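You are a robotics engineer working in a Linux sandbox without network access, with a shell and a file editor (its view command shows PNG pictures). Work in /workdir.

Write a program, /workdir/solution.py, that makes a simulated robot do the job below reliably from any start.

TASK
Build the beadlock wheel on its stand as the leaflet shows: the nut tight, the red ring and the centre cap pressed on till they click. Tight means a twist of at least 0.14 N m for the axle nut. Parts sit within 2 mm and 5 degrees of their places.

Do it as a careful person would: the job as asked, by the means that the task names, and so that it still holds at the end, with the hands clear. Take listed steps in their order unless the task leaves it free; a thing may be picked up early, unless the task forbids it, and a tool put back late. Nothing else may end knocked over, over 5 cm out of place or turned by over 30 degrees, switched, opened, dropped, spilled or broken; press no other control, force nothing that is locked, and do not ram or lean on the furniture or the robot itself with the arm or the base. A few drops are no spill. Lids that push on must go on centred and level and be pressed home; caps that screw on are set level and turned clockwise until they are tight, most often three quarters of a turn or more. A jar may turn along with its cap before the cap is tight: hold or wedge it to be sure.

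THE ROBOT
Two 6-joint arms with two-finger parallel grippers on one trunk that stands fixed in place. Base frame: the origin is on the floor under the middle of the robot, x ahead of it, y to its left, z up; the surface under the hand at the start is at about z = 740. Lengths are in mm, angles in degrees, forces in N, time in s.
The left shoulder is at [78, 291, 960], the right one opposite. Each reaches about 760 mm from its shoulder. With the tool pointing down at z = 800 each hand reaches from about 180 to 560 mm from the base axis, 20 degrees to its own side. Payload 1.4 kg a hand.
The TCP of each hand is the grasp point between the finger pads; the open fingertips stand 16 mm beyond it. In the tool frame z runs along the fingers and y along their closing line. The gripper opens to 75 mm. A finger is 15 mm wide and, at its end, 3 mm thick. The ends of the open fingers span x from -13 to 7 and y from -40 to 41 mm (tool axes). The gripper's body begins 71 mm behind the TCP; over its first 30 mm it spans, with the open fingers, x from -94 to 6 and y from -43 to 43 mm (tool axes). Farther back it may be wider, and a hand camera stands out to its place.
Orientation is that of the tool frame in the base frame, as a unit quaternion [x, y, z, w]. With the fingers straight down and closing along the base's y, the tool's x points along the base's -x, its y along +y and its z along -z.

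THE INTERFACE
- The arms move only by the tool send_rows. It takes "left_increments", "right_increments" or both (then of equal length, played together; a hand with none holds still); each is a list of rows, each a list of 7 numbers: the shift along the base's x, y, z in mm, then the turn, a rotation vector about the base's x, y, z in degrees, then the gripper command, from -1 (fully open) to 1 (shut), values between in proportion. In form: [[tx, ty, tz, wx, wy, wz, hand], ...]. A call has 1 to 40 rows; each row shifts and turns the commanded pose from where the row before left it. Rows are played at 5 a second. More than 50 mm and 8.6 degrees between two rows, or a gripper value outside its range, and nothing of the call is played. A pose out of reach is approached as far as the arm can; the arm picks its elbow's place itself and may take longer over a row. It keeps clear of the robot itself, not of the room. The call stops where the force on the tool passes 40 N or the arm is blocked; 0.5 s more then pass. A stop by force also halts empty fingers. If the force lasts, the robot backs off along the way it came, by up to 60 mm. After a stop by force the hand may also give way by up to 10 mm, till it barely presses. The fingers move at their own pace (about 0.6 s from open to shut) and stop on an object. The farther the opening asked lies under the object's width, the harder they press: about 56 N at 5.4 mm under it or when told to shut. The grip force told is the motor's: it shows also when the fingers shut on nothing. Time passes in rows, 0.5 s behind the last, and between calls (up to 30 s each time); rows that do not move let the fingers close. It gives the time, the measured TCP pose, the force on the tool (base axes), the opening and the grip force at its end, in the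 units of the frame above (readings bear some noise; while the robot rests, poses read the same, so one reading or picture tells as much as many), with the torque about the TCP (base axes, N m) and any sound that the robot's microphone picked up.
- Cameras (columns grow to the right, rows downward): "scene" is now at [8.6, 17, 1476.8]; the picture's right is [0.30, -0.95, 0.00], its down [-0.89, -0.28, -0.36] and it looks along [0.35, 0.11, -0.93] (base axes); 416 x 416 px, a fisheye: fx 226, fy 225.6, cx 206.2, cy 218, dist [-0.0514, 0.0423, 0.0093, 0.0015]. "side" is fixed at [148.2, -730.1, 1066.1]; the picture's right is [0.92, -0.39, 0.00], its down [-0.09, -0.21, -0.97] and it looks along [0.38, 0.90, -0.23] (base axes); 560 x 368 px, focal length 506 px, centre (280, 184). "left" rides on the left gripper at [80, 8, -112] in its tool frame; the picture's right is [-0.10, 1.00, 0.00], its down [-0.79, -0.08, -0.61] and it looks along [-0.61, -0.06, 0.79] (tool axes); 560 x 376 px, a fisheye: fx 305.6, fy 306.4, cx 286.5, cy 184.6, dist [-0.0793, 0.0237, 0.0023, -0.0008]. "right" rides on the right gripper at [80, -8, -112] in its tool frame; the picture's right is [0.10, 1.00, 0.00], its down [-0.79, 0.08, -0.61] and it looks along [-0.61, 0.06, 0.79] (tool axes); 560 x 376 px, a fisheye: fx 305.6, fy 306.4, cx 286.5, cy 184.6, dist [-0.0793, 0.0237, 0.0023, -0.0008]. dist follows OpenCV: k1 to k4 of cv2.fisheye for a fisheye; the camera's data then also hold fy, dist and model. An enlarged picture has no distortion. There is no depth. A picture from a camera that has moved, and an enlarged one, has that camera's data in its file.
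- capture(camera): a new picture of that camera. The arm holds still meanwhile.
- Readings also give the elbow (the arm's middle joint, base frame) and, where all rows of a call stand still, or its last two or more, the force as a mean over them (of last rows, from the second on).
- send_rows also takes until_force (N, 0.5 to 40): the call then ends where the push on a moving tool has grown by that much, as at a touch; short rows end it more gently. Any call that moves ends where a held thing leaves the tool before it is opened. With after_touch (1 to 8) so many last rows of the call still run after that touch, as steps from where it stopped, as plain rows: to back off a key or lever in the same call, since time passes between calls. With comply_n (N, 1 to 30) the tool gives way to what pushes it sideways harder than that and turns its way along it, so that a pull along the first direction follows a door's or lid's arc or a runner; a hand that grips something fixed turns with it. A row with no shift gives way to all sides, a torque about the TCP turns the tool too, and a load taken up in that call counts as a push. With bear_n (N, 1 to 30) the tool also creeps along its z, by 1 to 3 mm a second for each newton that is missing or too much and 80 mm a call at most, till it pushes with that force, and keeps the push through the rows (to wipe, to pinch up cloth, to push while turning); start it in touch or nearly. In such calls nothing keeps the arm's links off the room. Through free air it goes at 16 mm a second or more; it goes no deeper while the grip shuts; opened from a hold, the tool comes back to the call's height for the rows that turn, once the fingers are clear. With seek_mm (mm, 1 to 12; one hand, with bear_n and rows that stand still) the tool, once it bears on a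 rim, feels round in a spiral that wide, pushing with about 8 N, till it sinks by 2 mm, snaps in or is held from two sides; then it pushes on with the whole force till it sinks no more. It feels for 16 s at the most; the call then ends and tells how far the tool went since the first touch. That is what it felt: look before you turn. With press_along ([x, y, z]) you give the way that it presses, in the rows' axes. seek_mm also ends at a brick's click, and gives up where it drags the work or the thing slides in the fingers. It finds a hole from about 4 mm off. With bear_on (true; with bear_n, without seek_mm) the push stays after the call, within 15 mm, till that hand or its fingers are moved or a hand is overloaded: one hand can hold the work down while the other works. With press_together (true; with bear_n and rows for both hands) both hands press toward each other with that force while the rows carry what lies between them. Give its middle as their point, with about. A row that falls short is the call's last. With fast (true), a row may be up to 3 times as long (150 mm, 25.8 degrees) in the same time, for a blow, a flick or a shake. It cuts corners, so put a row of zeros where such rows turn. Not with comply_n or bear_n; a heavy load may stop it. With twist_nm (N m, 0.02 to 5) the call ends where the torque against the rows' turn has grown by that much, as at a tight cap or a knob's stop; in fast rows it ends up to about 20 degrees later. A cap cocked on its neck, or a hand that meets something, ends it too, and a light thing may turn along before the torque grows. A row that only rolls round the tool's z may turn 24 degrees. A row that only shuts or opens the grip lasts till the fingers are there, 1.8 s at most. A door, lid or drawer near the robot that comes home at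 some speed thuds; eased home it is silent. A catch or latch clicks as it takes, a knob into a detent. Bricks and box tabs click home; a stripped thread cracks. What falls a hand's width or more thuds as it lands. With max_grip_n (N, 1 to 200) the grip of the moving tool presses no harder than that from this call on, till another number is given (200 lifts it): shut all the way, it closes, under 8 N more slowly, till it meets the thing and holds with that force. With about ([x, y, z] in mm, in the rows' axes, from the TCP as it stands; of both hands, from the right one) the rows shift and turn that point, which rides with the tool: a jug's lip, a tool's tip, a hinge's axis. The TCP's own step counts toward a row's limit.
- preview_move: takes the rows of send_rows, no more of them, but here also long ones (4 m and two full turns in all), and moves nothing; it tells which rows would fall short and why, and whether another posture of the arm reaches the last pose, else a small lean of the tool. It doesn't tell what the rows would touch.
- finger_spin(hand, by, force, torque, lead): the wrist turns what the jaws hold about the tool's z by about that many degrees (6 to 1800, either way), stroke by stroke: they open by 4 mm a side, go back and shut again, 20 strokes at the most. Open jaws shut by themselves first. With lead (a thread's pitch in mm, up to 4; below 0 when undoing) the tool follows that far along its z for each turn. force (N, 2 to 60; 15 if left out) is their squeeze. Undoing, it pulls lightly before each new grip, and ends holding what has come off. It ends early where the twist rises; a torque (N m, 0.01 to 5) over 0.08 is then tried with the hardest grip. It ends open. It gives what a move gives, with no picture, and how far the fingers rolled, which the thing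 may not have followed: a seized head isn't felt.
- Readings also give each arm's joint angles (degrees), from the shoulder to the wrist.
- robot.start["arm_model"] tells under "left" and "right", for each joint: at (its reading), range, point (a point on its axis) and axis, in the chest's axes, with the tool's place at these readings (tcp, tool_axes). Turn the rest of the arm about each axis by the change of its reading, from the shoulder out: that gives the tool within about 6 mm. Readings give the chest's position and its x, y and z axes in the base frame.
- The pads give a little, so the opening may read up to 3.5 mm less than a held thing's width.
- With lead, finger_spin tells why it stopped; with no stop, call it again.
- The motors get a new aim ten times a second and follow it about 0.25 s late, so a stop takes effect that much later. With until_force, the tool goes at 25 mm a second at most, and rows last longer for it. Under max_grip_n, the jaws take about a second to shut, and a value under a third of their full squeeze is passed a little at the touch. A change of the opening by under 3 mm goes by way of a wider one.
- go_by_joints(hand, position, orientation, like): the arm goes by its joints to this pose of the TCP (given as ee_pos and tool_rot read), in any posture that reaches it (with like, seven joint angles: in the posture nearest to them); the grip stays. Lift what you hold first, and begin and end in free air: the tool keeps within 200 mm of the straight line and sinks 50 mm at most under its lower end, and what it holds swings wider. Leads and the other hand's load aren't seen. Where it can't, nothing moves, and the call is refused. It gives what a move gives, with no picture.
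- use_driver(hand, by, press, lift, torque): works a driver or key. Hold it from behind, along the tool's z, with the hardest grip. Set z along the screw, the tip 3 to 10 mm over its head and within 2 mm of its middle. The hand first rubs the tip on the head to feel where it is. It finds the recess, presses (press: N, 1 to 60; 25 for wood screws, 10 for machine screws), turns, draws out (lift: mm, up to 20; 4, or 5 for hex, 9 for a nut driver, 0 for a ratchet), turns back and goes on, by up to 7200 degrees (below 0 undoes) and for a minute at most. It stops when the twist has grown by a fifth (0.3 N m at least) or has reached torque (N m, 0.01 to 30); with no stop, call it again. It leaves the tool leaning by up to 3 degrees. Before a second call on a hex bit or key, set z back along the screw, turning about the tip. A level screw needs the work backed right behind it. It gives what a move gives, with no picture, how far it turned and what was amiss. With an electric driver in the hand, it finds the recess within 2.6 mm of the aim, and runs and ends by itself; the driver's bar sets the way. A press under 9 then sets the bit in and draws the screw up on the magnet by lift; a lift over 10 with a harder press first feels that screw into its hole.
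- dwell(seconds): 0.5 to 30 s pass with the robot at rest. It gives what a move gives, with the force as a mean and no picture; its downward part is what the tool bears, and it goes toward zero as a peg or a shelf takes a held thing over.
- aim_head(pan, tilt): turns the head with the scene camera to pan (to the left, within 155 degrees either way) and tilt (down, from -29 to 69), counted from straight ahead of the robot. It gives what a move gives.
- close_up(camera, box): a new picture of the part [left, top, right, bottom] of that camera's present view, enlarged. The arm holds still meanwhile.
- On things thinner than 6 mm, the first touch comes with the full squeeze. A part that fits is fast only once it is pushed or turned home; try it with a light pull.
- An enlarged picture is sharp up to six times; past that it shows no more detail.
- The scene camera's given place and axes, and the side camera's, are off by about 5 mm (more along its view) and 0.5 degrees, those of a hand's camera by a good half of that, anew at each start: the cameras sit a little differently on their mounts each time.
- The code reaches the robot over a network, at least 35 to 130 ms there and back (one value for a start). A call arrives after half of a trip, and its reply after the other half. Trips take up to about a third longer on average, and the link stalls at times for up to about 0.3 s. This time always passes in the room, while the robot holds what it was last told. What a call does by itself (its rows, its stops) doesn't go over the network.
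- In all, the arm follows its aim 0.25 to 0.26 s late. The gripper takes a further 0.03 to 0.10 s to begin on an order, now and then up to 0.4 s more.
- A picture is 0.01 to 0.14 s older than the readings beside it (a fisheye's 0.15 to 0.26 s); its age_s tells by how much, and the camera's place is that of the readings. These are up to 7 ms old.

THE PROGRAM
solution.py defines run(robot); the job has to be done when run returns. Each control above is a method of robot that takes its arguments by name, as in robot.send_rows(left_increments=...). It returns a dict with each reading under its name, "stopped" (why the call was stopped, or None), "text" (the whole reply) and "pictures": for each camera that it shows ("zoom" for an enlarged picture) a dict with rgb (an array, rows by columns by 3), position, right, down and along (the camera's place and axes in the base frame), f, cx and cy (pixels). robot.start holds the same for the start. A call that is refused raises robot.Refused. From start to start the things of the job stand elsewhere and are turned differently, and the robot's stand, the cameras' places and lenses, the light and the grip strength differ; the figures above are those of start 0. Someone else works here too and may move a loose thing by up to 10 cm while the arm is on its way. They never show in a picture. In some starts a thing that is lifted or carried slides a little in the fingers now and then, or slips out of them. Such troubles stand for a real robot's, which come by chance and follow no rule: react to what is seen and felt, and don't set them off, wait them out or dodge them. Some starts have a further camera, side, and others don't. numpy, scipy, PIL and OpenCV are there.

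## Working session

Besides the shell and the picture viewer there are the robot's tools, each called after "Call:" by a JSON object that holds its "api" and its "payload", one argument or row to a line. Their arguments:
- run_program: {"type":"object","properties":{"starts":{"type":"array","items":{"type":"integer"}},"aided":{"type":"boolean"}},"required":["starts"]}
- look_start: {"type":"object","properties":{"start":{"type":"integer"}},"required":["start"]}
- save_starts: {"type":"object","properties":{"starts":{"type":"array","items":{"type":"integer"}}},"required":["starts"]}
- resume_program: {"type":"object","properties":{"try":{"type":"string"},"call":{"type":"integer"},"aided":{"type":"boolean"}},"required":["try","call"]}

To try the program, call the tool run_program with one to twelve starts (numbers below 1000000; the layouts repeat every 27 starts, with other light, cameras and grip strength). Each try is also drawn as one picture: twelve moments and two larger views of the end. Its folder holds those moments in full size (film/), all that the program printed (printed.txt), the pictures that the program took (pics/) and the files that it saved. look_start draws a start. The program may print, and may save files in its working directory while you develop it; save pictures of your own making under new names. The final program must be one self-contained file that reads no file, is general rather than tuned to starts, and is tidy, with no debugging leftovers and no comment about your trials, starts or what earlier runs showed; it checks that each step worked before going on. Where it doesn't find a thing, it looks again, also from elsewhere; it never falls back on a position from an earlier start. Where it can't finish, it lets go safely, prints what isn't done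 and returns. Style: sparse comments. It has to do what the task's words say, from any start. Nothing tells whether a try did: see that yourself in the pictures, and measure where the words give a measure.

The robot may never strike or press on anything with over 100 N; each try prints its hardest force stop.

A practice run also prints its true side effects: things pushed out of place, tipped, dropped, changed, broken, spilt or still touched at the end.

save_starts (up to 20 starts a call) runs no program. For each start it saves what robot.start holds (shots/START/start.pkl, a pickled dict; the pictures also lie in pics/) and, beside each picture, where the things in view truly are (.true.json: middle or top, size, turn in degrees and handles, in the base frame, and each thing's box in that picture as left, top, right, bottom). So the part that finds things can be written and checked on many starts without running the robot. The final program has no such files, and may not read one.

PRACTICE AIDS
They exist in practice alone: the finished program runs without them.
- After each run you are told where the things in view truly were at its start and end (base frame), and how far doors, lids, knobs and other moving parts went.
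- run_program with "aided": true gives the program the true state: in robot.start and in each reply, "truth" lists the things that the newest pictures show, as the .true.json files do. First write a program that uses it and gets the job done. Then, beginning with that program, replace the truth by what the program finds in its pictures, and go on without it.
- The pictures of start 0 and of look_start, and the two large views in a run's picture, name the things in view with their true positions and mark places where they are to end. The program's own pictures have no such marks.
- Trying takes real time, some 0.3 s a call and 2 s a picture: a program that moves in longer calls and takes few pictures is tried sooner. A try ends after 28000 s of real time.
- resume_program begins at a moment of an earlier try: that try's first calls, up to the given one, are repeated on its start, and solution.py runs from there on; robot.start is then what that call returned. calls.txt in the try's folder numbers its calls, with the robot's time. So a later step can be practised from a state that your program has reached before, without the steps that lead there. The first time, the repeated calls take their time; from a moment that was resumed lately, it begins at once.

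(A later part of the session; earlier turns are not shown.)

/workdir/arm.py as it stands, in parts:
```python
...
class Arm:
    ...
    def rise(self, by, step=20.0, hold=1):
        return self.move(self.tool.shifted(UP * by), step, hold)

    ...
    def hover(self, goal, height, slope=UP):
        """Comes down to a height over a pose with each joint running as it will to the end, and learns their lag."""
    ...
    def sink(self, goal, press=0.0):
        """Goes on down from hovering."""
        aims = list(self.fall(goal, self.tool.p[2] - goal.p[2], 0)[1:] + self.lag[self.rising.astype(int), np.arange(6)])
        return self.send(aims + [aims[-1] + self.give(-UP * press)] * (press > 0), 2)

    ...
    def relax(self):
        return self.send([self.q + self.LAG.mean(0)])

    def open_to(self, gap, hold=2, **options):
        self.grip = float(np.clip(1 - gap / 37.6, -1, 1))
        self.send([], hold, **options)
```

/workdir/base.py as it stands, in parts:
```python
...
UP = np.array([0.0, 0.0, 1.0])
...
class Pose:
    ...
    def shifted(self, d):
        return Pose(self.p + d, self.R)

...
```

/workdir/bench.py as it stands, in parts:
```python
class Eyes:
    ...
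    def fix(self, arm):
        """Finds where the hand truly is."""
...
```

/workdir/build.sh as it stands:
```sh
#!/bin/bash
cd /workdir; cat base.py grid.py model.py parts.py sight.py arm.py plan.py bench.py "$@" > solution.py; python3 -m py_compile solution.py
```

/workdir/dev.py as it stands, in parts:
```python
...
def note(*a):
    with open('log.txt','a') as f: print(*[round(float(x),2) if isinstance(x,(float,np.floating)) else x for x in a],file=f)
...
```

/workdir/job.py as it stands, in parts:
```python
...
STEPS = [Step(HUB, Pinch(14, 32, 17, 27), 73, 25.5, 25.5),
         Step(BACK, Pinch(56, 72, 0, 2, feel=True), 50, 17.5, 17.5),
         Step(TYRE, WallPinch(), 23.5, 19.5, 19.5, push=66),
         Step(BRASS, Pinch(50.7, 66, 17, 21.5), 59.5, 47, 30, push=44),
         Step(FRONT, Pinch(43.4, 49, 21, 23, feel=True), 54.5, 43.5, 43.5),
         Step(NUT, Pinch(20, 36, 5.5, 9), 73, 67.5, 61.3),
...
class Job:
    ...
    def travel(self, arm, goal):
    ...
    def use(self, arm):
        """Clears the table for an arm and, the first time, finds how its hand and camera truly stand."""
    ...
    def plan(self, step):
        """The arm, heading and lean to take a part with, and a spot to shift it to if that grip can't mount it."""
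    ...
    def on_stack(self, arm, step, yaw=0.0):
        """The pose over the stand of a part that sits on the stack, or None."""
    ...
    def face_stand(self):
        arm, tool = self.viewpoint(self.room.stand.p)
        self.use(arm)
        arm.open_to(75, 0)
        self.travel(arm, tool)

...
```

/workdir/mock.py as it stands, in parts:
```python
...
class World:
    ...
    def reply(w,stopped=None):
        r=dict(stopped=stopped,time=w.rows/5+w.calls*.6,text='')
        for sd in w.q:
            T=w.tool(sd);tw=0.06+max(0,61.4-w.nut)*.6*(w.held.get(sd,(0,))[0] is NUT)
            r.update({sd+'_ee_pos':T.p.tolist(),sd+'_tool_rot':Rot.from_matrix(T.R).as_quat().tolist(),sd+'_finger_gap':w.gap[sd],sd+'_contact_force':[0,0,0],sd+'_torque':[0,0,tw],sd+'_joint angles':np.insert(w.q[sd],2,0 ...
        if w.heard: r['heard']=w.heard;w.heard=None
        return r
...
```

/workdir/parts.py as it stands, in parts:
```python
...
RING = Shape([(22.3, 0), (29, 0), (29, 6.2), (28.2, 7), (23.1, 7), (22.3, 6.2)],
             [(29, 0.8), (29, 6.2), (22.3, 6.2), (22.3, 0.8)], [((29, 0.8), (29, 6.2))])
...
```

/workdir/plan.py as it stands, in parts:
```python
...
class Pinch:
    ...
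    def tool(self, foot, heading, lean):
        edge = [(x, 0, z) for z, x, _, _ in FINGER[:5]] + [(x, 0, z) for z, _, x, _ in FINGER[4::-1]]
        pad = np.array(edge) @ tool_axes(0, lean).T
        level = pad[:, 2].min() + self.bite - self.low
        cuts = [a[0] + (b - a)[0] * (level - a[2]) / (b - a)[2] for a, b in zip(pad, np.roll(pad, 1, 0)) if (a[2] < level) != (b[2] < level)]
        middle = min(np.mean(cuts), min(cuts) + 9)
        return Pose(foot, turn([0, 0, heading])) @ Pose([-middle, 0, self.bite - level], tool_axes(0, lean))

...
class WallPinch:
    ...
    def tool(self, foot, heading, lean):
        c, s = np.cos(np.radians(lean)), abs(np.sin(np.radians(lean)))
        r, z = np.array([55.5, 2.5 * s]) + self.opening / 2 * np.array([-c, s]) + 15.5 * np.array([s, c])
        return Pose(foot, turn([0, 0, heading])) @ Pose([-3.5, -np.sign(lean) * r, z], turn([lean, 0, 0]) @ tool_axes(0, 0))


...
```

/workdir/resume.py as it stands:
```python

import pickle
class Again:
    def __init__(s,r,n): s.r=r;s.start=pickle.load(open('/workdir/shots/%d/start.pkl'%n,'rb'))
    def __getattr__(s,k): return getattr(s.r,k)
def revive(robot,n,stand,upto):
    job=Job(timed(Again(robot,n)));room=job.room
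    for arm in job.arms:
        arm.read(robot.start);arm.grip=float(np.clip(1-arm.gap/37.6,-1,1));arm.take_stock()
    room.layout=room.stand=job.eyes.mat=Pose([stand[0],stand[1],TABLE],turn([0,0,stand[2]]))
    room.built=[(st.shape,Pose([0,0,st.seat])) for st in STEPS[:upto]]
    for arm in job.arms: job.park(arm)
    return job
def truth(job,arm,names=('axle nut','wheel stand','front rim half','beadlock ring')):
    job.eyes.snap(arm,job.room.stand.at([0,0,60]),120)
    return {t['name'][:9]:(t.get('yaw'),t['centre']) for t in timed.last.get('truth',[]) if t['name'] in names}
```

```bash
cd /workdir; cat > e18.py <<'E'

def run(robot):
    job=revive(robot,54,(516,0,-45),6);room=job.room;step=STEPS[6];grip=step.grip
    arm=job.arms[1];job.use(arm);job.face_stand()
    seen=job.on_stack(job.working,step);note(truth(job,job.working))
    room.places[RING]=room.stand@Pose(seen.p)
    for squeeze in (1,2,4):
        arm,heading,lean,spot=job.plan(step);job.use(arm);arm.open_to(grip.opening,0,max_grip_n=200)
        goal=grip.tool(room.places[RING].p,heading,lean)
        job.travel(arm,goal.shifted(UP*30));job.eyes.fix(arm)
        arm.hover(goal,12);job.eyes.fix(arm);arm.hover(goal,12);arm.sink(goal,1.5);arm.relax()
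        arm.open_to(0,8,max_grip_n=squeeze);note('GRIP',squeeze,arm.gap,arm.reply[arm.side+'_gripper_force'],arm.force,truth(job,arm))
        for k in range(4):
            arm.rise(3,hold=2);note('PULL',arm.tool.p[2]-goal.p[2],arm.gap,arm.force,arm.heard,truth(job,arm))
        if arm.gap>50: break
E
./build.sh dev.py job.py resume.py e18.py
```

```text
(no output)
```

Call:
{"api": "resume_program", "payload": {
  "try": "035_start54",
  "call": 449,
  "aided": true
}}

```text
start 54: the program ran to its end; ended at 790 s after 33 calls; force stops 0; side effects: bw ring is still touched; picture: runs/038_start54/film.png
truly, at the start (base frame, mm): hexagon hub middle [577.0, 215.0, 758.0], turned 100.0 degrees; back rim half middle [510.0, 150.0, 748.0], turned -101.0 degrees; brass weight ring middle [410.0, 81.0, 753.0], turned 33.0 degrees; crawler tyre middle [723.0, 42.0, 762.0], turned -104.0 degrees; front rim half middle [501.0, -196.0, 753.0], turned -152.0 degrees; axle nut middle [395.0, -25.0, 748.0], turned 106.0 degrees; beadlock ring middle [260.0, -74.0, 743.0], turned -88.0 degrees; centre cap middle [365.0, -95.0, 745.0], turned 129.0 degrees; printed bumper middle [237.0, -216.0, 749.0], turned -51.0 degrees; wheel stand middle [516.0, 0.0, 776.0], turned -135.0 degrees; brown mailer left inner wall middle [144.0, -283.0, 741.0], turned to -0.0 degrees (shut 90.0, open 0.0); brown mailer left wall top middle [122.0, -306.0, 741.0], turned to -0.0 degrees (shut 90.0, open 0.0); brown mailer left outer wall middle [99.0, -328.0, 741.0], turned to -0.0 degrees (shut 90.0, open 0.0); brown mailer left back ear middle [147.0, -392.0, 741.0], turned to 0.0 degrees (shut 90.0, open 0.0); wheel leaflet middle [684.0, -274.0, 873.0],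 turned -134.0 degrees; brown mailer left lid wing middle [198.0, -455.0, 741.0], turned to 0.0 degrees (shut 90.0, open 0.0)
truly, at the end (base frame, mm): crawler tyre middle [516.0, -1.0, 781.0], turned 63.0 degrees; front rim half middle [516.0, -1.0, 796.0], turned -178.0 degrees; axle nut middle [516.0, 0.0, 810.0], turned 49.0 degrees; beadlock ring middle [516.0, -1.0, 808.0], turned -29.0 degrees; centre cap middle [365.0, -95.0, 745.0], turned 129.0 degrees; wheel stand middle [516.0, 0.0, 776.0], turned -135.0 degrees; wheel leaflet middle [684.0, -274.0, 873.0], turned -134.0 degrees; printed bumper middle [237.0, -216.0, 749.0], turned -51.0 degrees; door lever middle [573.0, 519.0, 1021.0], turned to -0.0 degrees (shut 0.0, open 40.0); door middle [369.0, 723.0, 999.0], turned to 0.0 degrees (shut 0.0, open 100.0)
truly, parts that move: brown mailer left inner wall turns from 90 (shut) to 0 (open) degrees: -0 at the start, -0 to -0 on the way, -0 at the end; brown mailer left wall top turns from 90 (shut) to 0 (open) degrees: -0 at the start, -0 to -0 on the way, -0 at the end; brown mailer left outer wall turns from 90 (shut) to 0 (open) degrees: -0 at the start, -0 to -0 on the way, -0 at the end; brown mailer left back ear turns from 90 (shut) to 0 (open) degrees: 0 at the start, 0 to 0 on the way, 0 at the end; brown mailer left lid wing turns from 90 (shut) to 0 (open) degrees: 0 at the start, 0 to 0 on the way, 0 at the end; brown mailer back wall turns from 90 (shut) to 0 (open) degrees: -0 at the start, -0 to -0 on the way, -0 at the end; brown mailer lid turns from 90 (shut) to 0 (open) degrees: -0 at the start, -0 to -0 on the way, -0 at the end; brown mailer tuck flap turns from 90 (shut) to 0 (open) degrees: -0 at the start, -0 to -0 on the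 way, -0 at the end
```

```bash
cd /workdir; grep "GRIP\|PULL\|HEARD\|placed\|^{\|STOPPED" runs/$(ls runs | tail -1)/log.txt | sed "s/'axle nut'//; s/  */ /g" | cut -c1-230
```

```text
placed [ 0.2 -0.14 64.35] -0.01 0.02 0.79
{'front rim': (-178.0, [516.0, -1.0, 796.0]), : (49.0, [516.0, 0.0, 810.0]), 'beadlock ': (-28.0, [516.0, -1.0, 808.0]), 'wheel sta': (-135.0, [516.0, 0.0, 776.0])}
GRIP 1 57.2 5.3 [-0.5 -1.2 0.2] {'front rim': (-179.0, [516.0, -1.0, 796.0]), : (49.0, [516.0, 0.0, 810.0]), 'beadlock ': (-29.0, [516.0, -1.0, 808.0]), 'wheel sta': (-135.0, [516.0, 0.0, 776.0])}
PULL 1.18 57.2 [-1.9 -1.2 -6.3] {'front rim': (-178.0, [516.0, -1.0, 796.0]), : (49.0, [516.0, 0.0, 810.0]), 'beadlock ': (-29.0, [516.0, -1.0, 808.0]), 'wheel sta': (-135.0, [516.0, 0.0, 776.0])}
PULL 1.37 57.2 [-2.7 -1.7 -4.8] {'front rim': (-178.0, [516.0, -1.0, 796.0]), : (49.0, [516.0, 0.0, 810.0]), 'beadlock ': (-29.0, [516.0, -1.0, 808.0]), 'wheel sta': (-135.0, [516.0, 0.0, 776.0])}
PULL 1.49 57.2 [-2.1 -1.2 -5.6] {'front rim': (-178.0, [516.0, -1.0, 796.0]), : (49.0, [516.0, 0.0, 810.0]), 'beadlock ': (-29.0, [516.0, -1.0, 808.0]), 'wheel sta': (-135.0, [516.0, 0.0, 776.0])}
PULL 1.67 57.2 [-0.2 -1.1 -5. ] {'front rim': (-178.0, [516.0, -1.0, 796.0]), : (49.0, [516.0, 0.0, 810.0]), 'beadlock ': (-29.0, [516.0, -1.0, 808.0]), 'wheel sta': (-135.0, [516.0, 0.0, 776.0])}
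```

```bash
cd /workdir; ls; cat build.sh; wc -l base.py grid.py model.py parts.py sight.py arm.py plan.py bench.py job.py dev.py; cat job.py
```

```text
D.pkl
H.pkl
__pycache__
arm.py
arm_old.txt
base.py
bench.py
build.sh
dev.py
dev0.py
devdata.py
e1.py
e10.py
e11.py
e12.py
e13.py
e14.py
e15.py
e16.py
e17.py
e18.py
e2.py
e3.py
e4.py
e5.py
e6.py
e7.py
e8.py
e9.py
ehelp.py
grid.py
job.py
job_029.txt
job_old.txt
lay.py
lay2.py
lg.sh
mock.py
model.py
mont.py
parts.py
pics
plan.py
resume.py
runs
shots
sight.py
solution.py
start0
t1.py
t10.py
t11.py
t12.py
t13.py
t14.py
t15.py
t16.py
t17.py
t18.py
t19.py
t2.py
t20.py
t21.py
t22.out
t22.py
t23.py
t24.py
t25.py
t26.py
t27.py
t28.py
t3.py
t30.py
t31.py
t32.py
t33.py
t34.py
t35.py
t4.py
t5.py
t6.py
t7.py
t8.py
t9.py
util.py
v
#!/bin/bash
cd /workdir; cat base.py grid.py model.py parts.py sight.py arm.py plan.py bench.py "$@" > solution.py; python3 -m py_compile solution.py
  152 base.py
   92 grid.py
  265 model.py
   42 parts.py
   59 sight.py
  255 arm.py
  171 plan.py
  231 bench.py
  561 job.py
   43 dev.py
 1871 total


class Step:
    """A part, the grip on it, its foot's heights over the table (at first touch, when let go, when home), and the
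    fingers' opening for pushing on it."""

    def __init__(self, shape, grip, mouth, let_go, seat, push=None):
        self.shape, self.grip, self.mouth, self.let_go, self.seat, self.push = shape, grip, mouth, let_go, seat, push
        self.name = NAMES[shape]


STEPS = [Step(HUB, Pinch(14, 32, 17, 27), 73, 25.5, 25.5),
         Step(BACK, Pinch(56, 72, 0, 2, feel=True), 50, 17.5, 17.5),
         Step(TYRE, WallPinch(), 23.5, 19.5, 19.5, push=66),
         Step(BRASS, Pinch(50.7, 66, 17, 21.5), 59.5, 47, 30, push=44),
         Step(FRONT, Pinch(43.4, 49, 21, 23, feel=True), 54.5, 43.5, 43.5),
         Step(NUT, Pinch(20, 36, 5.5, 9), 73, 67.5, 61.3),
         Step(RING, Pinch(58, 72, 0, 2.5, feel=True), 67.5, 64, 64, push=48),
         Step(CAP, Pinch(19, 36, 3, 6), 78.5, 73, 73, push=0)]
THREAD_PITCH, TIGHT, AMPLE_TWIST = 1.0, 0.14, 0.24
PECKS = [(0, 0), (0, 0), (1.2, 0), (-1.2, 0), (0, 1.2), (0, -1.2), (2.4, 0), (-2.4, 0)]


class Job:
    def __init__(self, robot):
        self.robot, self.room = robot, Room()
        self.eyes = Eyes(robot, self.room)
        self.arms = [Arm(robot, "left"), Arm(robot, "right")]
        self.working, self.seen_stand, self.hex_yaw = None, None, None
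        self.failed, self.taken_by, self.snapped = [], None, False

    def park(self, arm):
        if arm.tool.p[2] < TRAVEL - 10:
            arm.move(aloft(arm.tool), hold=0)
        arm.swing(arm.joints(Pose([215, 340 * arm.sign, 990], tool_axes(14 * arm.sign, 0))))

    def travel(self, arm, goal):
        way = arm.tool.to(goal)
        if np.linalg.norm(way[:2]) > 25 or np.linalg.norm(way[3:]) > 12:
            q = posture(arm, aloft(goal))[0]
            if q is None:
                raise Trouble("a pose is out of the %s arm's reach" % arm.side)
            if arm.tool.p[2] < TRAVEL - 10:
                arm.move(aloft(arm.tool), hold=0)
            if arm.swing(q, 0):
                raise Trouble("the %s arm was stopped on its way" % arm.side)
        arm.move(goal, hold=2)

    def use(self, arm):
        """Clears the table for an arm and, the first time, finds how its hand and camera truly stand."""
        if self.working not in (None, arm):
            self.park(self.working)
        self.working, stand = arm, self.room.stand.p
        for back, aside in ((0, 0), (60, 0), (30, 25), (30, -25)):
            if arm in self.eyes.anchored:
                return
            out = np.r_[(stand - arm.kin.pts[0])[:2], 0]
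            point = stand - unit(out) * (max(np.linalg.norm(out) - 500, 0) + back) + 140 * UP
            arm.open_to(75, 0)
            self.travel(arm, Pose(point, tool_axes(arm.bearing(stand) + aside, 20)))
            if self.eyes.fit_fingers(arm):
                self.eyes.anchor(arm)
        if arm not in self.eyes.anchored:
            raise Trouble("the %s hand's camera did not find the stand" % arm.side)

    def landing(self, arm, step, held):
        yaw = self.hex_yaw if step.shape in (BACK, FRONT) else None
        return best_landing(arm, self.room, held, step.grip.opening, self.room.stand.at([0, 0, step.let_go]), yaw)

    def plan(self, step):
        """The arm, heading and lean to take a part with, and a spot to shift it to if that grip can't mount it."""
        room, shape, grip = self.room, step.shape, step.grip

        def direct(place):
            return best_grip(self.arms, room, shape, grip, grip.mounting, place,
                             lambda arm, held: self.landing(arm, step, held)[0] + 0.7 * (arm is not self.working), self.failed)

        cost, *way = direct(room.places[shape])
        note("plan", cost, way[0] and way[0].side, np.array(way[1:]))
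        if cost < 14:
            return (*way, None)
        for arm in sorted(self.arms, key=lambda arm: np.linalg.norm(arm.kin.pts[0] - room.places[shape].p)):
            for spot in room.free_spots(shape, arm)[:12:2]:
                shifted, *first = best_grip([arm], room, shape, grip, grip.leans, room.places[shape],
                                            lambda arm, held: best_landing(arm, room, held, grip.opening, spot)[0], self.failed)
                if shifted < np.inf and direct(Pose(spot))[0] < min(cost, 14):
                    note("relay", shifted, arm.side, first[1:], spot)
                    return (*first, spot)
        if cost == np.inf:
            raise Trouble("neither arm can take the " + step.name)
        return (*way, None)

    def sight(self, arm, shape, reach):
        """Looks at a part from where the hand stands. Tells whether it lies within `reach` of its known place."""
        self.eyes.fix(arm)
        place = self.eyes.locate(arm, shape, self.room.places[shape], reach)
        if place is None:
            self.find(shape, self.room.places[shape].p)
        else:
            self.room.places[shape] = place
        return place is not None

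    def viewpoint(self, point):
        """An arm and a pose from which its camera looks down on a point of the table."""
        ways = []
        for arm, (lean, ahead) in itertools.product(self.arms, {10: 55, 0: 25, 20: 90, 30: 140, -20: -30}.items()):
            heading = arm.bearing(point)
            tool = Pose(point + turn([0, 0, heading]) @ [-ahead, 0, 150], tool_axes(heading, lean))
            ways.append((pose_cost(arm, self.room, tool, 75, ()) + abs(lean - 5) / 10 + 3 * (arm is not self.working), arm, tool))
        cost, arm, tool = min(ways, key=lambda way: way[0])
        return (arm, tool) if cost < np.inf else (None, None)

    def find(self, shape, near):
        """Searches the table for a part with the hand cameras, nearest places first."""
        room = self.room
        room.places.pop(shape, None)
        points = room.layout.at([(x, y, 0) for x in (-170, -40, 90) for y in range(-260, 261, 130)])
        points = [near * [1, 1, 0] + TABLE * UP] + sorted(points, key=lambda point: np.linalg.norm(point - near))
        while points:
            first, *points = points
            arm, tool = self.viewpoint(first)
            if arm is None:
                continue
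            self.use(arm)
            arm.open_to(75, 0)
            self.travel(arm, tool)
            self.eyes.fix(arm)
            for point in [first] + [point for point in points if self.eyes.sees(arm, point)]:
                place = self.eyes.look_round(arm, shape, point)
                if place is not None:
                    room.places[shape] = place
                    return
            points = [point for point in points if not self.eyes.sees(arm, point)]
        raise Trouble("the %s is nowhere to be seen" % NAMES[shape])

    def fetch(self, step):
        """Takes a part in a grip that can mount it, and gives the arm."""
        shape, grip, seen_by = step.shape, step.grip, None
        for _ in range(10):
            arm, heading, lean, spot = self.plan(step)
            self.taken_by = arm, heading, lean
            self.use(arm)
            arm.open_to(grip.opening, 0)
            self.travel(arm, grip.tool(self.room.places[shape].p, heading, lean).shifted(UP * (62 - grip.low)))
            if arm is not seen_by:
                seen_by = arm if self.sight(arm, shape, 20) else None
                continue
            seen_by = None
            if self.grasp(arm, step, heading, lean):
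                if spot is None:
                    return arm
                self.set_down(arm, step, spot)
        raise Trouble("the %s could not be taken" % step.name)

    def grasp(self, arm, step, heading, lean):
        room, shape, grip = self.room, step.shape, step.grip
        above = shape.height - grip.low + 8
        goal = grip.tool(room.places[shape].p, heading, lean)
        for _ in range(4):
            if arm.hover(goal, above, grip.slope(goal)) or not self.sight(arm, shape, 6):
                return False
            if shape is HUB:
                heading += sixths(room.places[shape].yaw - heading)
            goal = grip.tool(room.places[shape].p, heading, lean)
            note("above", arm.tool.to(goal.shifted(arm.slope * above)), arm.astray(goal, above))
            if arm.astray(goal, above) < 2.5:
                break
        arm.sink(goal, 1.5 * grip.feel)
        note("down", arm.tool.to(goal), arm.force)
        arm.relax()
        arm.open_to(0, 4)
        note("gap", arm.gap, grip.width, arm.tool.to(goal), arm.force)
        if abs(arm.gap + 1 - grip.width) > (4 if shape is TYRE else 2.5):
            self.failed.append(self.taken_by)
            arm.open_to(grip.opening, 4)
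            return False
        self.eyes.in_grip(arm, shape, room.places[shape])
        del room.places[shape]
        arm.span = arm.gap
        arm.rise(40, hold=2)
        middle = (arm.tool @ arm.taken).at([0, 0, shape.height / 2])
        self.eyes.in_hand(self.eyes.snap(arm, middle, 2 * min(shape.radius, 40) + 50), arm, settled=False)
        return True

    def let_go(self, arm, step):
        arm.relax()
        arm.holding = []
        arm.open_to(min(arm.gap + 1 + min(12, step.grip.opening - arm.gap), 75), 4)
        arm.move(arm.tool.shifted(-25 * arm.tool.R[:, 2] if step.shape is TYRE else 12 * UP), 4, 0)
        arm.move(aloft(arm.tool).shifted(-UP * 15), 15, 2)

    def set_down(self, arm, step, spot):
        held = arm.holding[0][1]
        cost, yaw = best_landing(arm, self.room, held, step.grip.opening, spot)
        if cost == np.inf:
            raise Trouble("the %s can't be put down" % step.name)
        place = Pose(spot, turn([0, 0, yaw]))
        self.travel(arm, (place @ held.inv()).shifted(UP * 15))
        self.eyes.fix(arm)
        arm.move((place @ held.inv()).shifted(-UP), 4)
        arm.press(3)
        now = arm.tool @ held
        self.room.places[step.shape] = Pose([*now.p[:2], TABLE], turn([0, 0, now.yaw]))
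        self.let_go(arm, step)

    def look(self, arm):
        """Looks at the stand, and gives the pose of the held part over it."""
        self.seen_stand = self.eyes.at_stand(arm) or self.eyes.at_stand(arm)
        if self.seen_stand is None:
            raise StandLost("the stand is not where it was")
        return self.seen_stand.inv() @ arm.tool @ arm.holding[0][1] if arm.holding else None

    def over(self, arm, yaw, point):
        return Pose(self.seen_stand.at(point), turn([0, 0, yaw])) @ arm.holding[0][1].inv()

    def line_up(self, arm, yaw, point):
        """Rehearses the dive to a point, stopping short of it, till the part is seen to come down true."""
        for _ in range(3):
            arm.hover(self.over(arm, yaw, point), 7)
            seen = self.look(arm)
            note(" rehearse", seen.p - point - 7 * UP, seen.tilt)
            if np.linalg.norm((seen.p - point)[:2]) < 1.1 and seen.tilt < 2.5:
                break

    def enter(self, arm, step):
        """Brings the held part down past the point where it first meets the stack."""
        cost, yaw = self.landing(arm, step, arm.holding[0][1])
        if cost == np.inf:
            raise Trouble("the %s can't be mounted from this grip" % step.name)
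        self.seen_stand = self.room.stand
        self.travel(arm, self.over(arm, yaw, [0, 0, 92]))
        self.look(arm)
        outward = self.room.stand.R.T @ turn([0, 0, arm.bearing(self.room.stand.p)])
        for peck in PECKS:
            point = outward @ [*peck, step.mouth - 3]
            self.line_up(arm, yaw, point)
            arm.sink(self.over(arm, yaw, point), 1)
            if "snap" in arm.heard:
                return yaw
            seen = self.look(arm)
            note(" try", seen.p, seen.tilt, arm.force, arm.heard)
            if seen.p[2] > step.mouth - 1.5:
                arm.wiggle(1.5, 3 * step.shape.sixfold)
                seen = self.look(arm)
                note(" wiggle", seen.p, seen.tilt, arm.force, arm.heard)
            if seen.p[2] < step.mouth - 1.5 and step.mouth - step.let_go < 8:
                return yaw
            if step.mouth - 6 < seen.p[2] < step.mouth - 1.5:
                arm.move(self.over(arm, yaw, [0, 0, step.mouth - 9]), 3, 2)
                seen = self.look(arm)
                note(" deeper", seen.p, seen.tilt, arm.force, arm.heard)
            if seen.p[2] <= step.mouth - 6:
                return yaw
            if step.shape is not TYRE and 1.2 < abs(seen.p[2] - step.mouth) < 6:
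                self.eyes.felt_at(arm, step.mouth - seen.p[2])
        raise Trouble("the %s would not go on" % step.name)

    def mount(self, arm, step):
        """Puts the held part on the stack and lets go. Gives its yaw."""
        arm.heard = ""
        yaw = self.enter(arm, step)
        if step.shape in (RING, CAP):
            self.press_till_snap(arm)
        elif step.shape is NUT:
            arm.press(4)
        else:
            arm.move(self.over(arm, yaw, [0, 0, step.let_go]), 5)
            note("lowered", arm.force)
            if step.let_go == step.seat:
                self.press_home(arm, step)
        self.let_go(arm, step)
        return yaw

    def press_home(self, arm, step):
        for force in (5, 7, 10):
            arm.press(force)
            seen = self.look(arm)
            note("pressed", seen.p, seen.tilt, arm.force)
            if seen.p[2] < step.seat + 2:
                return
            arm.wiggle(1.5, 3 * step.shape.sixfold)

    def press_till_snap(self, arm):
        for force in (4, 9, 14, 19, 25):
            if "snap" not in arm.heard:
                arm.press(force)
                note("press", force, arm.force, arm.heard)
        if "snap" not in arm.heard:
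            arm.press(10)
            arm.wiggle(1.0)
        self.snapped |= "snap" in arm.heard

    def on_stack(self, arm, step, yaw=0.0):
        """The pose over the stand of a part that sits on the stack, or None."""
        room, shape = self.room, step.shape
        room.built.append((shape, Pose([0, 0, step.seat], turn([0, 0, yaw - room.stand.yaw]))))
        try:
            self.look(arm)
        finally:
            room.built.pop()
        stand = self.seen_stand
        pic = self.eyes.snap(arm, stand.at([0, 0, step.seat + shape.height - 5]), 110)
        stack = [(part, stand @ room.stand.inv() @ pose) for part, pose in room.stacked()]
        fits = []
        for z in np.arange(step.seat, step.mouth + 9, 3):
            pose = Pose(stand.at([0, 0, z]), turn([0, 0, yaw]))
            if shape.sixfold and fits:
                pose = best_yaw(pic, shape, pose, stack)
            fits.append(refine(pic, shape, pose, [0.5, 0.5, 2, 1.5, 1.5, 10], stack, widths=COARSE_TO_FINE))
            if fits[-1][1] > 0.58:
                break
        note("on stack", np.array([(stand.local(pose.p)[2], score) for pose, score in fits]).T)
        pose, score = max(fits, key=lambda fit: fit[1] + 0.05 * (fit is fits[0]))
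        note("placed", stand.local(pose.p), pose.yaw - yaw, pose.tilt, score)
        show("placed", pic, [(shape, pose)], stack)
        if shape is HUB:
            self.hex_yaw = pose.yaw
        if shape is BRASS:
            others = [body for body in stack if body[0] is not HUB] + [(shape, pose)]
            hub = best_yaw(pic, HUB, stand @ room.built[0][1], others)
            hub, sure = refine(pic, HUB, hub, [0.5, 0.5, 1, 0.3, 0.3, 5], others)
            self.hex_yaw = hub.yaw if sure > 0.35 else self.hex_yaw
            note("hub", stand.local(hub.p), hub.yaw, sure)
        return stand.inv() @ pose if score > 0.35 else None

    def push(self, step, seen):
        """Pushes a part on the stack home with the fingertips, where it stands highest."""
        tips = Pinch(0, step.push, 0, 1.5)
        top = Pose(self.room.stand.at([0, 0, seen.p[2] + step.shape.height]))
        high = self.room.stand.R @ -seen.R[:, 2]
        across = np.degrees(np.arctan2(high[1], high[0])) + 90

        def cost(way):
            arm, heading, lean = way[1:]
            return (way[0] + 0.7 * (arm is not self.working) + abs(np.sin(np.radians(heading - across))) * seen.tilt
                    + pose_cost(arm, self.room, tips.tool(top.p, heading, lean), step.push, (AXLE,)))

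        _, arm, heading, lean = min(grips(self.arms, step.shape, {10: 0, 20: 1, 0: 1, 30: 3}, top), key=cost)
        self.use(arm)
        arm.open_to(step.push, 0)
        self.travel(arm, tips.tool(top.p + 25 * UP, heading, lean))
        for _ in range(2):
            self.look(arm)
            goal = tips.tool(self.seen_stand.at(top.p - self.room.stand.p), heading, lean)
            arm.hover(goal, 8)
        arm.heard = ""
        arm.sink(goal, 2)
        if step.shape in (RING, CAP):
            self.press_till_snap(arm)
        else:
            arm.press(6)
            arm.press(10)
        arm.relax()
        arm.move(aloft(arm.tool).shifted(-UP * 15), 10)
        arm.open_to(step.grip.opening)

    def sweep(self, step):
        """The arm and the lean that can turn the nut farthest at a stroke, and the stroke's first and last headings."""
        foot, ways = self.room.stand.at([0, 0, step.seat]), []
        for arm, (lean, cost) in itertools.product(self.arms, {10: 0, 20: 10, 0: 20, 30: 40}.items()):
            headings = arm.bearing(foot) + np.arange(100, -101, -10)
            free = [pose_cost(arm, self.room, step.grip.tool(foot, heading, lean), 30, (AXLE,)) < 9.5 for heading in headings]
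            for ok, run in itertools.groupby(zip(free, headings), key=lambda pair: pair[0]):
                span = [heading for _, heading in run]
                if ok and len(span) > 4:
                    ways.append((span[0] - span[-1] - cost - 40 * (arm is not self.working), arm, lean, span[0], span[-1]))
        if not ways:
            raise Trouble("neither arm can turn the nut")
        return max(ways, key=lambda way: way[0])[1:]

    def arc(self, arm, step, lean, z, first, last, stride):
        """Joint angles for the hand as it turns round the axle."""
        path = []
        for heading in np.linspace(first, last, int(np.ceil(abs(last - first) / stride)) + 1)[1:]:
            path.append(arm.joints(step.grip.tool(self.seen_stand.at([0, 0, z]), heading, lean), path[-1] if path else None))
        return path

    def stroke(self, arm, step, lean, z, first, last, squeeze, stride):
        """Grips the nut, and gives the aims that turn it while bearing on it lightly."""
        arm.move(step.grip.tool(self.seen_stand.at([0, 0, z]), first, lean), hold=0)
        arm.open_to(0, 5, max_grip_n=squeeze)
        push = arm.give(-UP * 3)
        return [aim + push for aim in arm.leads(self.arc(arm, step, lean, z - 0.5, first, last, stride))]

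    def back_stroke(self, arm, step, lean, z, first, last):
        arm.open_to(30, 2)
        arm.send(arm.leads(self.arc(arm, step, lean, z, last, first, 16)), 2, fast=True)

    def screw(self, step, z):
        """Runs the nut down with a light grip, which slips before it can do harm, and then tightens it."""
        arm, lean, first, last = self.sweep(step)
        note("sweep", arm.side, lean, first - last)
        self.use(arm)
        arm.open_to(30, 0)
        self.travel(arm, step.grip.tool(self.room.stand.at([0, 0, z + 25]), first, lean))
        self.look(arm)
        arm.hover(step.grip.tool(self.seen_stand.at([0, 0, z]), first, lean), 8)
        self.look(arm)
        arm.sink(step.grip.tool(self.seen_stand.at([0, 0, z]), first, lean))
        advance, idle, running = THREAD_PITCH * (first - last) / 360, 0, []
        while z > step.seat + 0.7:
            before = z
            for _ in range(int(np.clip((z - step.seat) / advance, 1, 5))):
                arm.send(self.stroke(arm, step, lean, z, first, last, 14, 12), 3, fast=True)
                note("stroke", z, arm.gap, arm.force, arm.torque, arm.aim - arm.q)
                running.append(arm.torque[2])
                z -= advance
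                self.back_stroke(arm, step, lean, z, first, last)
            z = self.nut_height(arm, z, before)
            idle = idle + 1 if z > before - 0.2 else 0
            if idle and z < step.seat + 1.5:
                break
            if idle > 1:
                raise Trouble("the nut does not run down its thread")
        self.tighten(arm, step, lean, first, last, max(np.median(running or [0.1]), 0.05))
        self.let_go(arm, step)

    def tighten(self, arm, step, lean, first, last, friction):
        """Turns on with the full grip, a little at a time, till the twist beyond the wrist's friction is ample."""
        most = 0.0
        for _ in range(int(900 / (first - last)) + 1):
            aims = self.stroke(arm, step, lean, step.seat + 0.2, first, last, 200, 6)
            for i in range(0, len(aims), 3):
                arm.send(aims[i:i + 3], 3)
                note("twist", arm.torque, arm.gap, (arm.aim - arm.q)[5], arm.heard)
                most = max(most, arm.torque[2] - friction)
                if most > AMPLE_TWIST:
                    return
            arm.relax()
            self.back_stroke(arm, step, lean, step.seat, first, last)
        if most < 1.3 * TIGHT:
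            raise Trouble("the nut would not tighten")

    def nut_height(self, arm, low, high):
        self.look(arm)
        stand = self.seen_stand
        pic = self.eyes.snap(arm, stand.at([0, 0, low + 10]), 60)
        stack = [(part, stand @ at) for part, at in self.room.built]
        pose, score = max((refine(pic, NUT, Pose(stand.at([0, 0, z])), [0.4, 0.4, 2, 0.5, 0.5, 0], stack, widths=COARSE_TO_FINE)
                           for z in (low, high)), key=lambda fit: fit[1])
        note("  nut", stand.local(pose.p), score)
        show("nut", pic, [(NUT, pose)], stack)
        if score < 0.3:
            raise Trouble("the nut is not seen on the axle")
        return stand.local(pose.p)[2]

    def finish(self, step, seen):
        """Brings a part that sits on the stack home. Tells whether it is."""
        arm, shape = self.working, step.shape
        if shape is NUT and seen.p[2] < step.let_go + 2 and seen.tilt < 5:
            self.screw(step, seen.p[2])
            return True
        home = seen.p[2] < step.seat + 2 and seen.tilt < 3
        if home and (self.snapped or shape not in (RING, CAP)):
            return True
        if step.push is not None and seen.p[2] < (step.let_go if shape is BRASS else step.mouth + 3):
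            self.push(step, seen)
        else:
            self.room.places[shape] = self.room.stand @ Pose(seen.p, turn([0, 0, seen.yaw]))
        return False

    def recover(self, step, mishap):
        """Frees the hand after a mishap. Gives where the part was last."""
        arm, room = self.working, self.room
        last = (arm.tool @ arm.holding[0][1]).p if arm.holding else room.places.get(step.shape, room.stand).p
        note("RECOVER", last, arm.gap)
        self.snapped |= "snap" in arm.heard
        if self.taken_by and not isinstance(mishap, Slipped):
            self.failed.append(self.taken_by)
        if arm.holding and not isinstance(mishap, Slipped):
            self.put_aside(arm, step)
        else:
            arm.holding = []
            arm.open_to(max(step.grip.opening, arm.gap), max_grip_n=200)
            arm.move(aloft(arm.tool), 10)
        if isinstance(mishap, StandLost):
            self.face_stand()
            self.eyes.find_stand(self.working)
        return last

    def put_aside(self, arm, step):
        arm.relax()
        arm.move(aloft(arm.tool), 8)
        spots = [(best_landing(arm, self.room, arm.holding[0][1], step.grip.opening, spot)[0] + 0.1 * i, spot)
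                 for i, spot in enumerate(self.room.free_spots(step.shape, arm)[:20])]
        if not spots:
            raise Trouble("there is no room to put the %s down" % step.name)
        self.set_down(arm, step, min(spots, key=lambda spot: spot[0])[1])

    def face_stand(self):
        arm, tool = self.viewpoint(self.room.stand.p)
        self.use(arm)
        arm.open_to(75, 0)
        self.travel(arm, tool)

    def build(self, step):
        """Gets one part home, whatever state a mishap has left it in."""
        room, shape = self.room, step.shape
        self.failed, self.taken_by, self.snapped = [], None, False
        for arm in self.arms:
            arm.heard = ""
        last, yaw, mishap = room.stand.p, 0.0, None
        for _ in range(8):
            try:
                if mishap:
                    trouble, mishap = mishap, None
                    last = self.recover(step, trouble)
                    if shape not in room.places and np.linalg.norm((last - room.stand.p)[:2]) < 70:
                        self.face_stand()
                if shape in room.places:
                    yaw, last = self.mount(self.fetch(step), step), room.stand.p
                seen = self.on_stack(self.working, step, yaw) if np.linalg.norm((last - room.stand.p)[:2]) < 70 else None
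                if seen is None:
                    self.find(shape, last)
                elif self.finish(step, seen):
                    room.built.append((shape, Pose([0, 0, step.seat], turn([0, 0, seen.yaw]))))
                    return
            except (Trouble, self.robot.Refused) as trouble:
                note("MISHAP", repr(trouble))
                mishap = trouble
        raise mishap or Trouble("the %s would not go home" % step.name)

    def begin(self):
        for arm in self.arms:
            self.park(arm)
        if not any(self.eyes.survey(pan) for pan in (10, -10, 30)):
            raise Trouble("the stand is nowhere to be seen")
        for arm in sorted(self.arms, key=lambda arm: np.linalg.norm(arm.kin.pts[0] - self.room.stand.p)):
            with contextlib.suppress(Trouble):
                self.use(arm)
        for step in STEPS:
            if step.shape not in self.room.places:
                self.find(step.shape, self.room.stand.p)

    def leave(self):
        """Puts down what a hand still holds, and takes the hands away."""
        arm = self.working
        if arm is None:
            return
        if arm.holding:
            try:
                self.put_aside(arm, next(step for step in STEPS if step.shape is arm.holding[0][0]))
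            except (Trouble, self.robot.Refused) as trouble:
                print("A part could not be put down:", trouble)
        arm.open_to(min(arm.gap + 10, 75))
        self.park(arm)


def run(robot):
    job, todo = Job(timed(robot)), list(STEPS)
    try:
        job.begin()
        while todo:
            note("=====", todo[0].name, robot.start["time"], timed.report())
            job.build(todo[0])
            todo.pop(0)
        print("The wheel is built.")
    except (Trouble, robot.Refused) as trouble:
        print("Not done: %s (%s)." % (", ".join(step.name for step in todo), trouble))
    job.leave()
    note("=====", timed.report())
```

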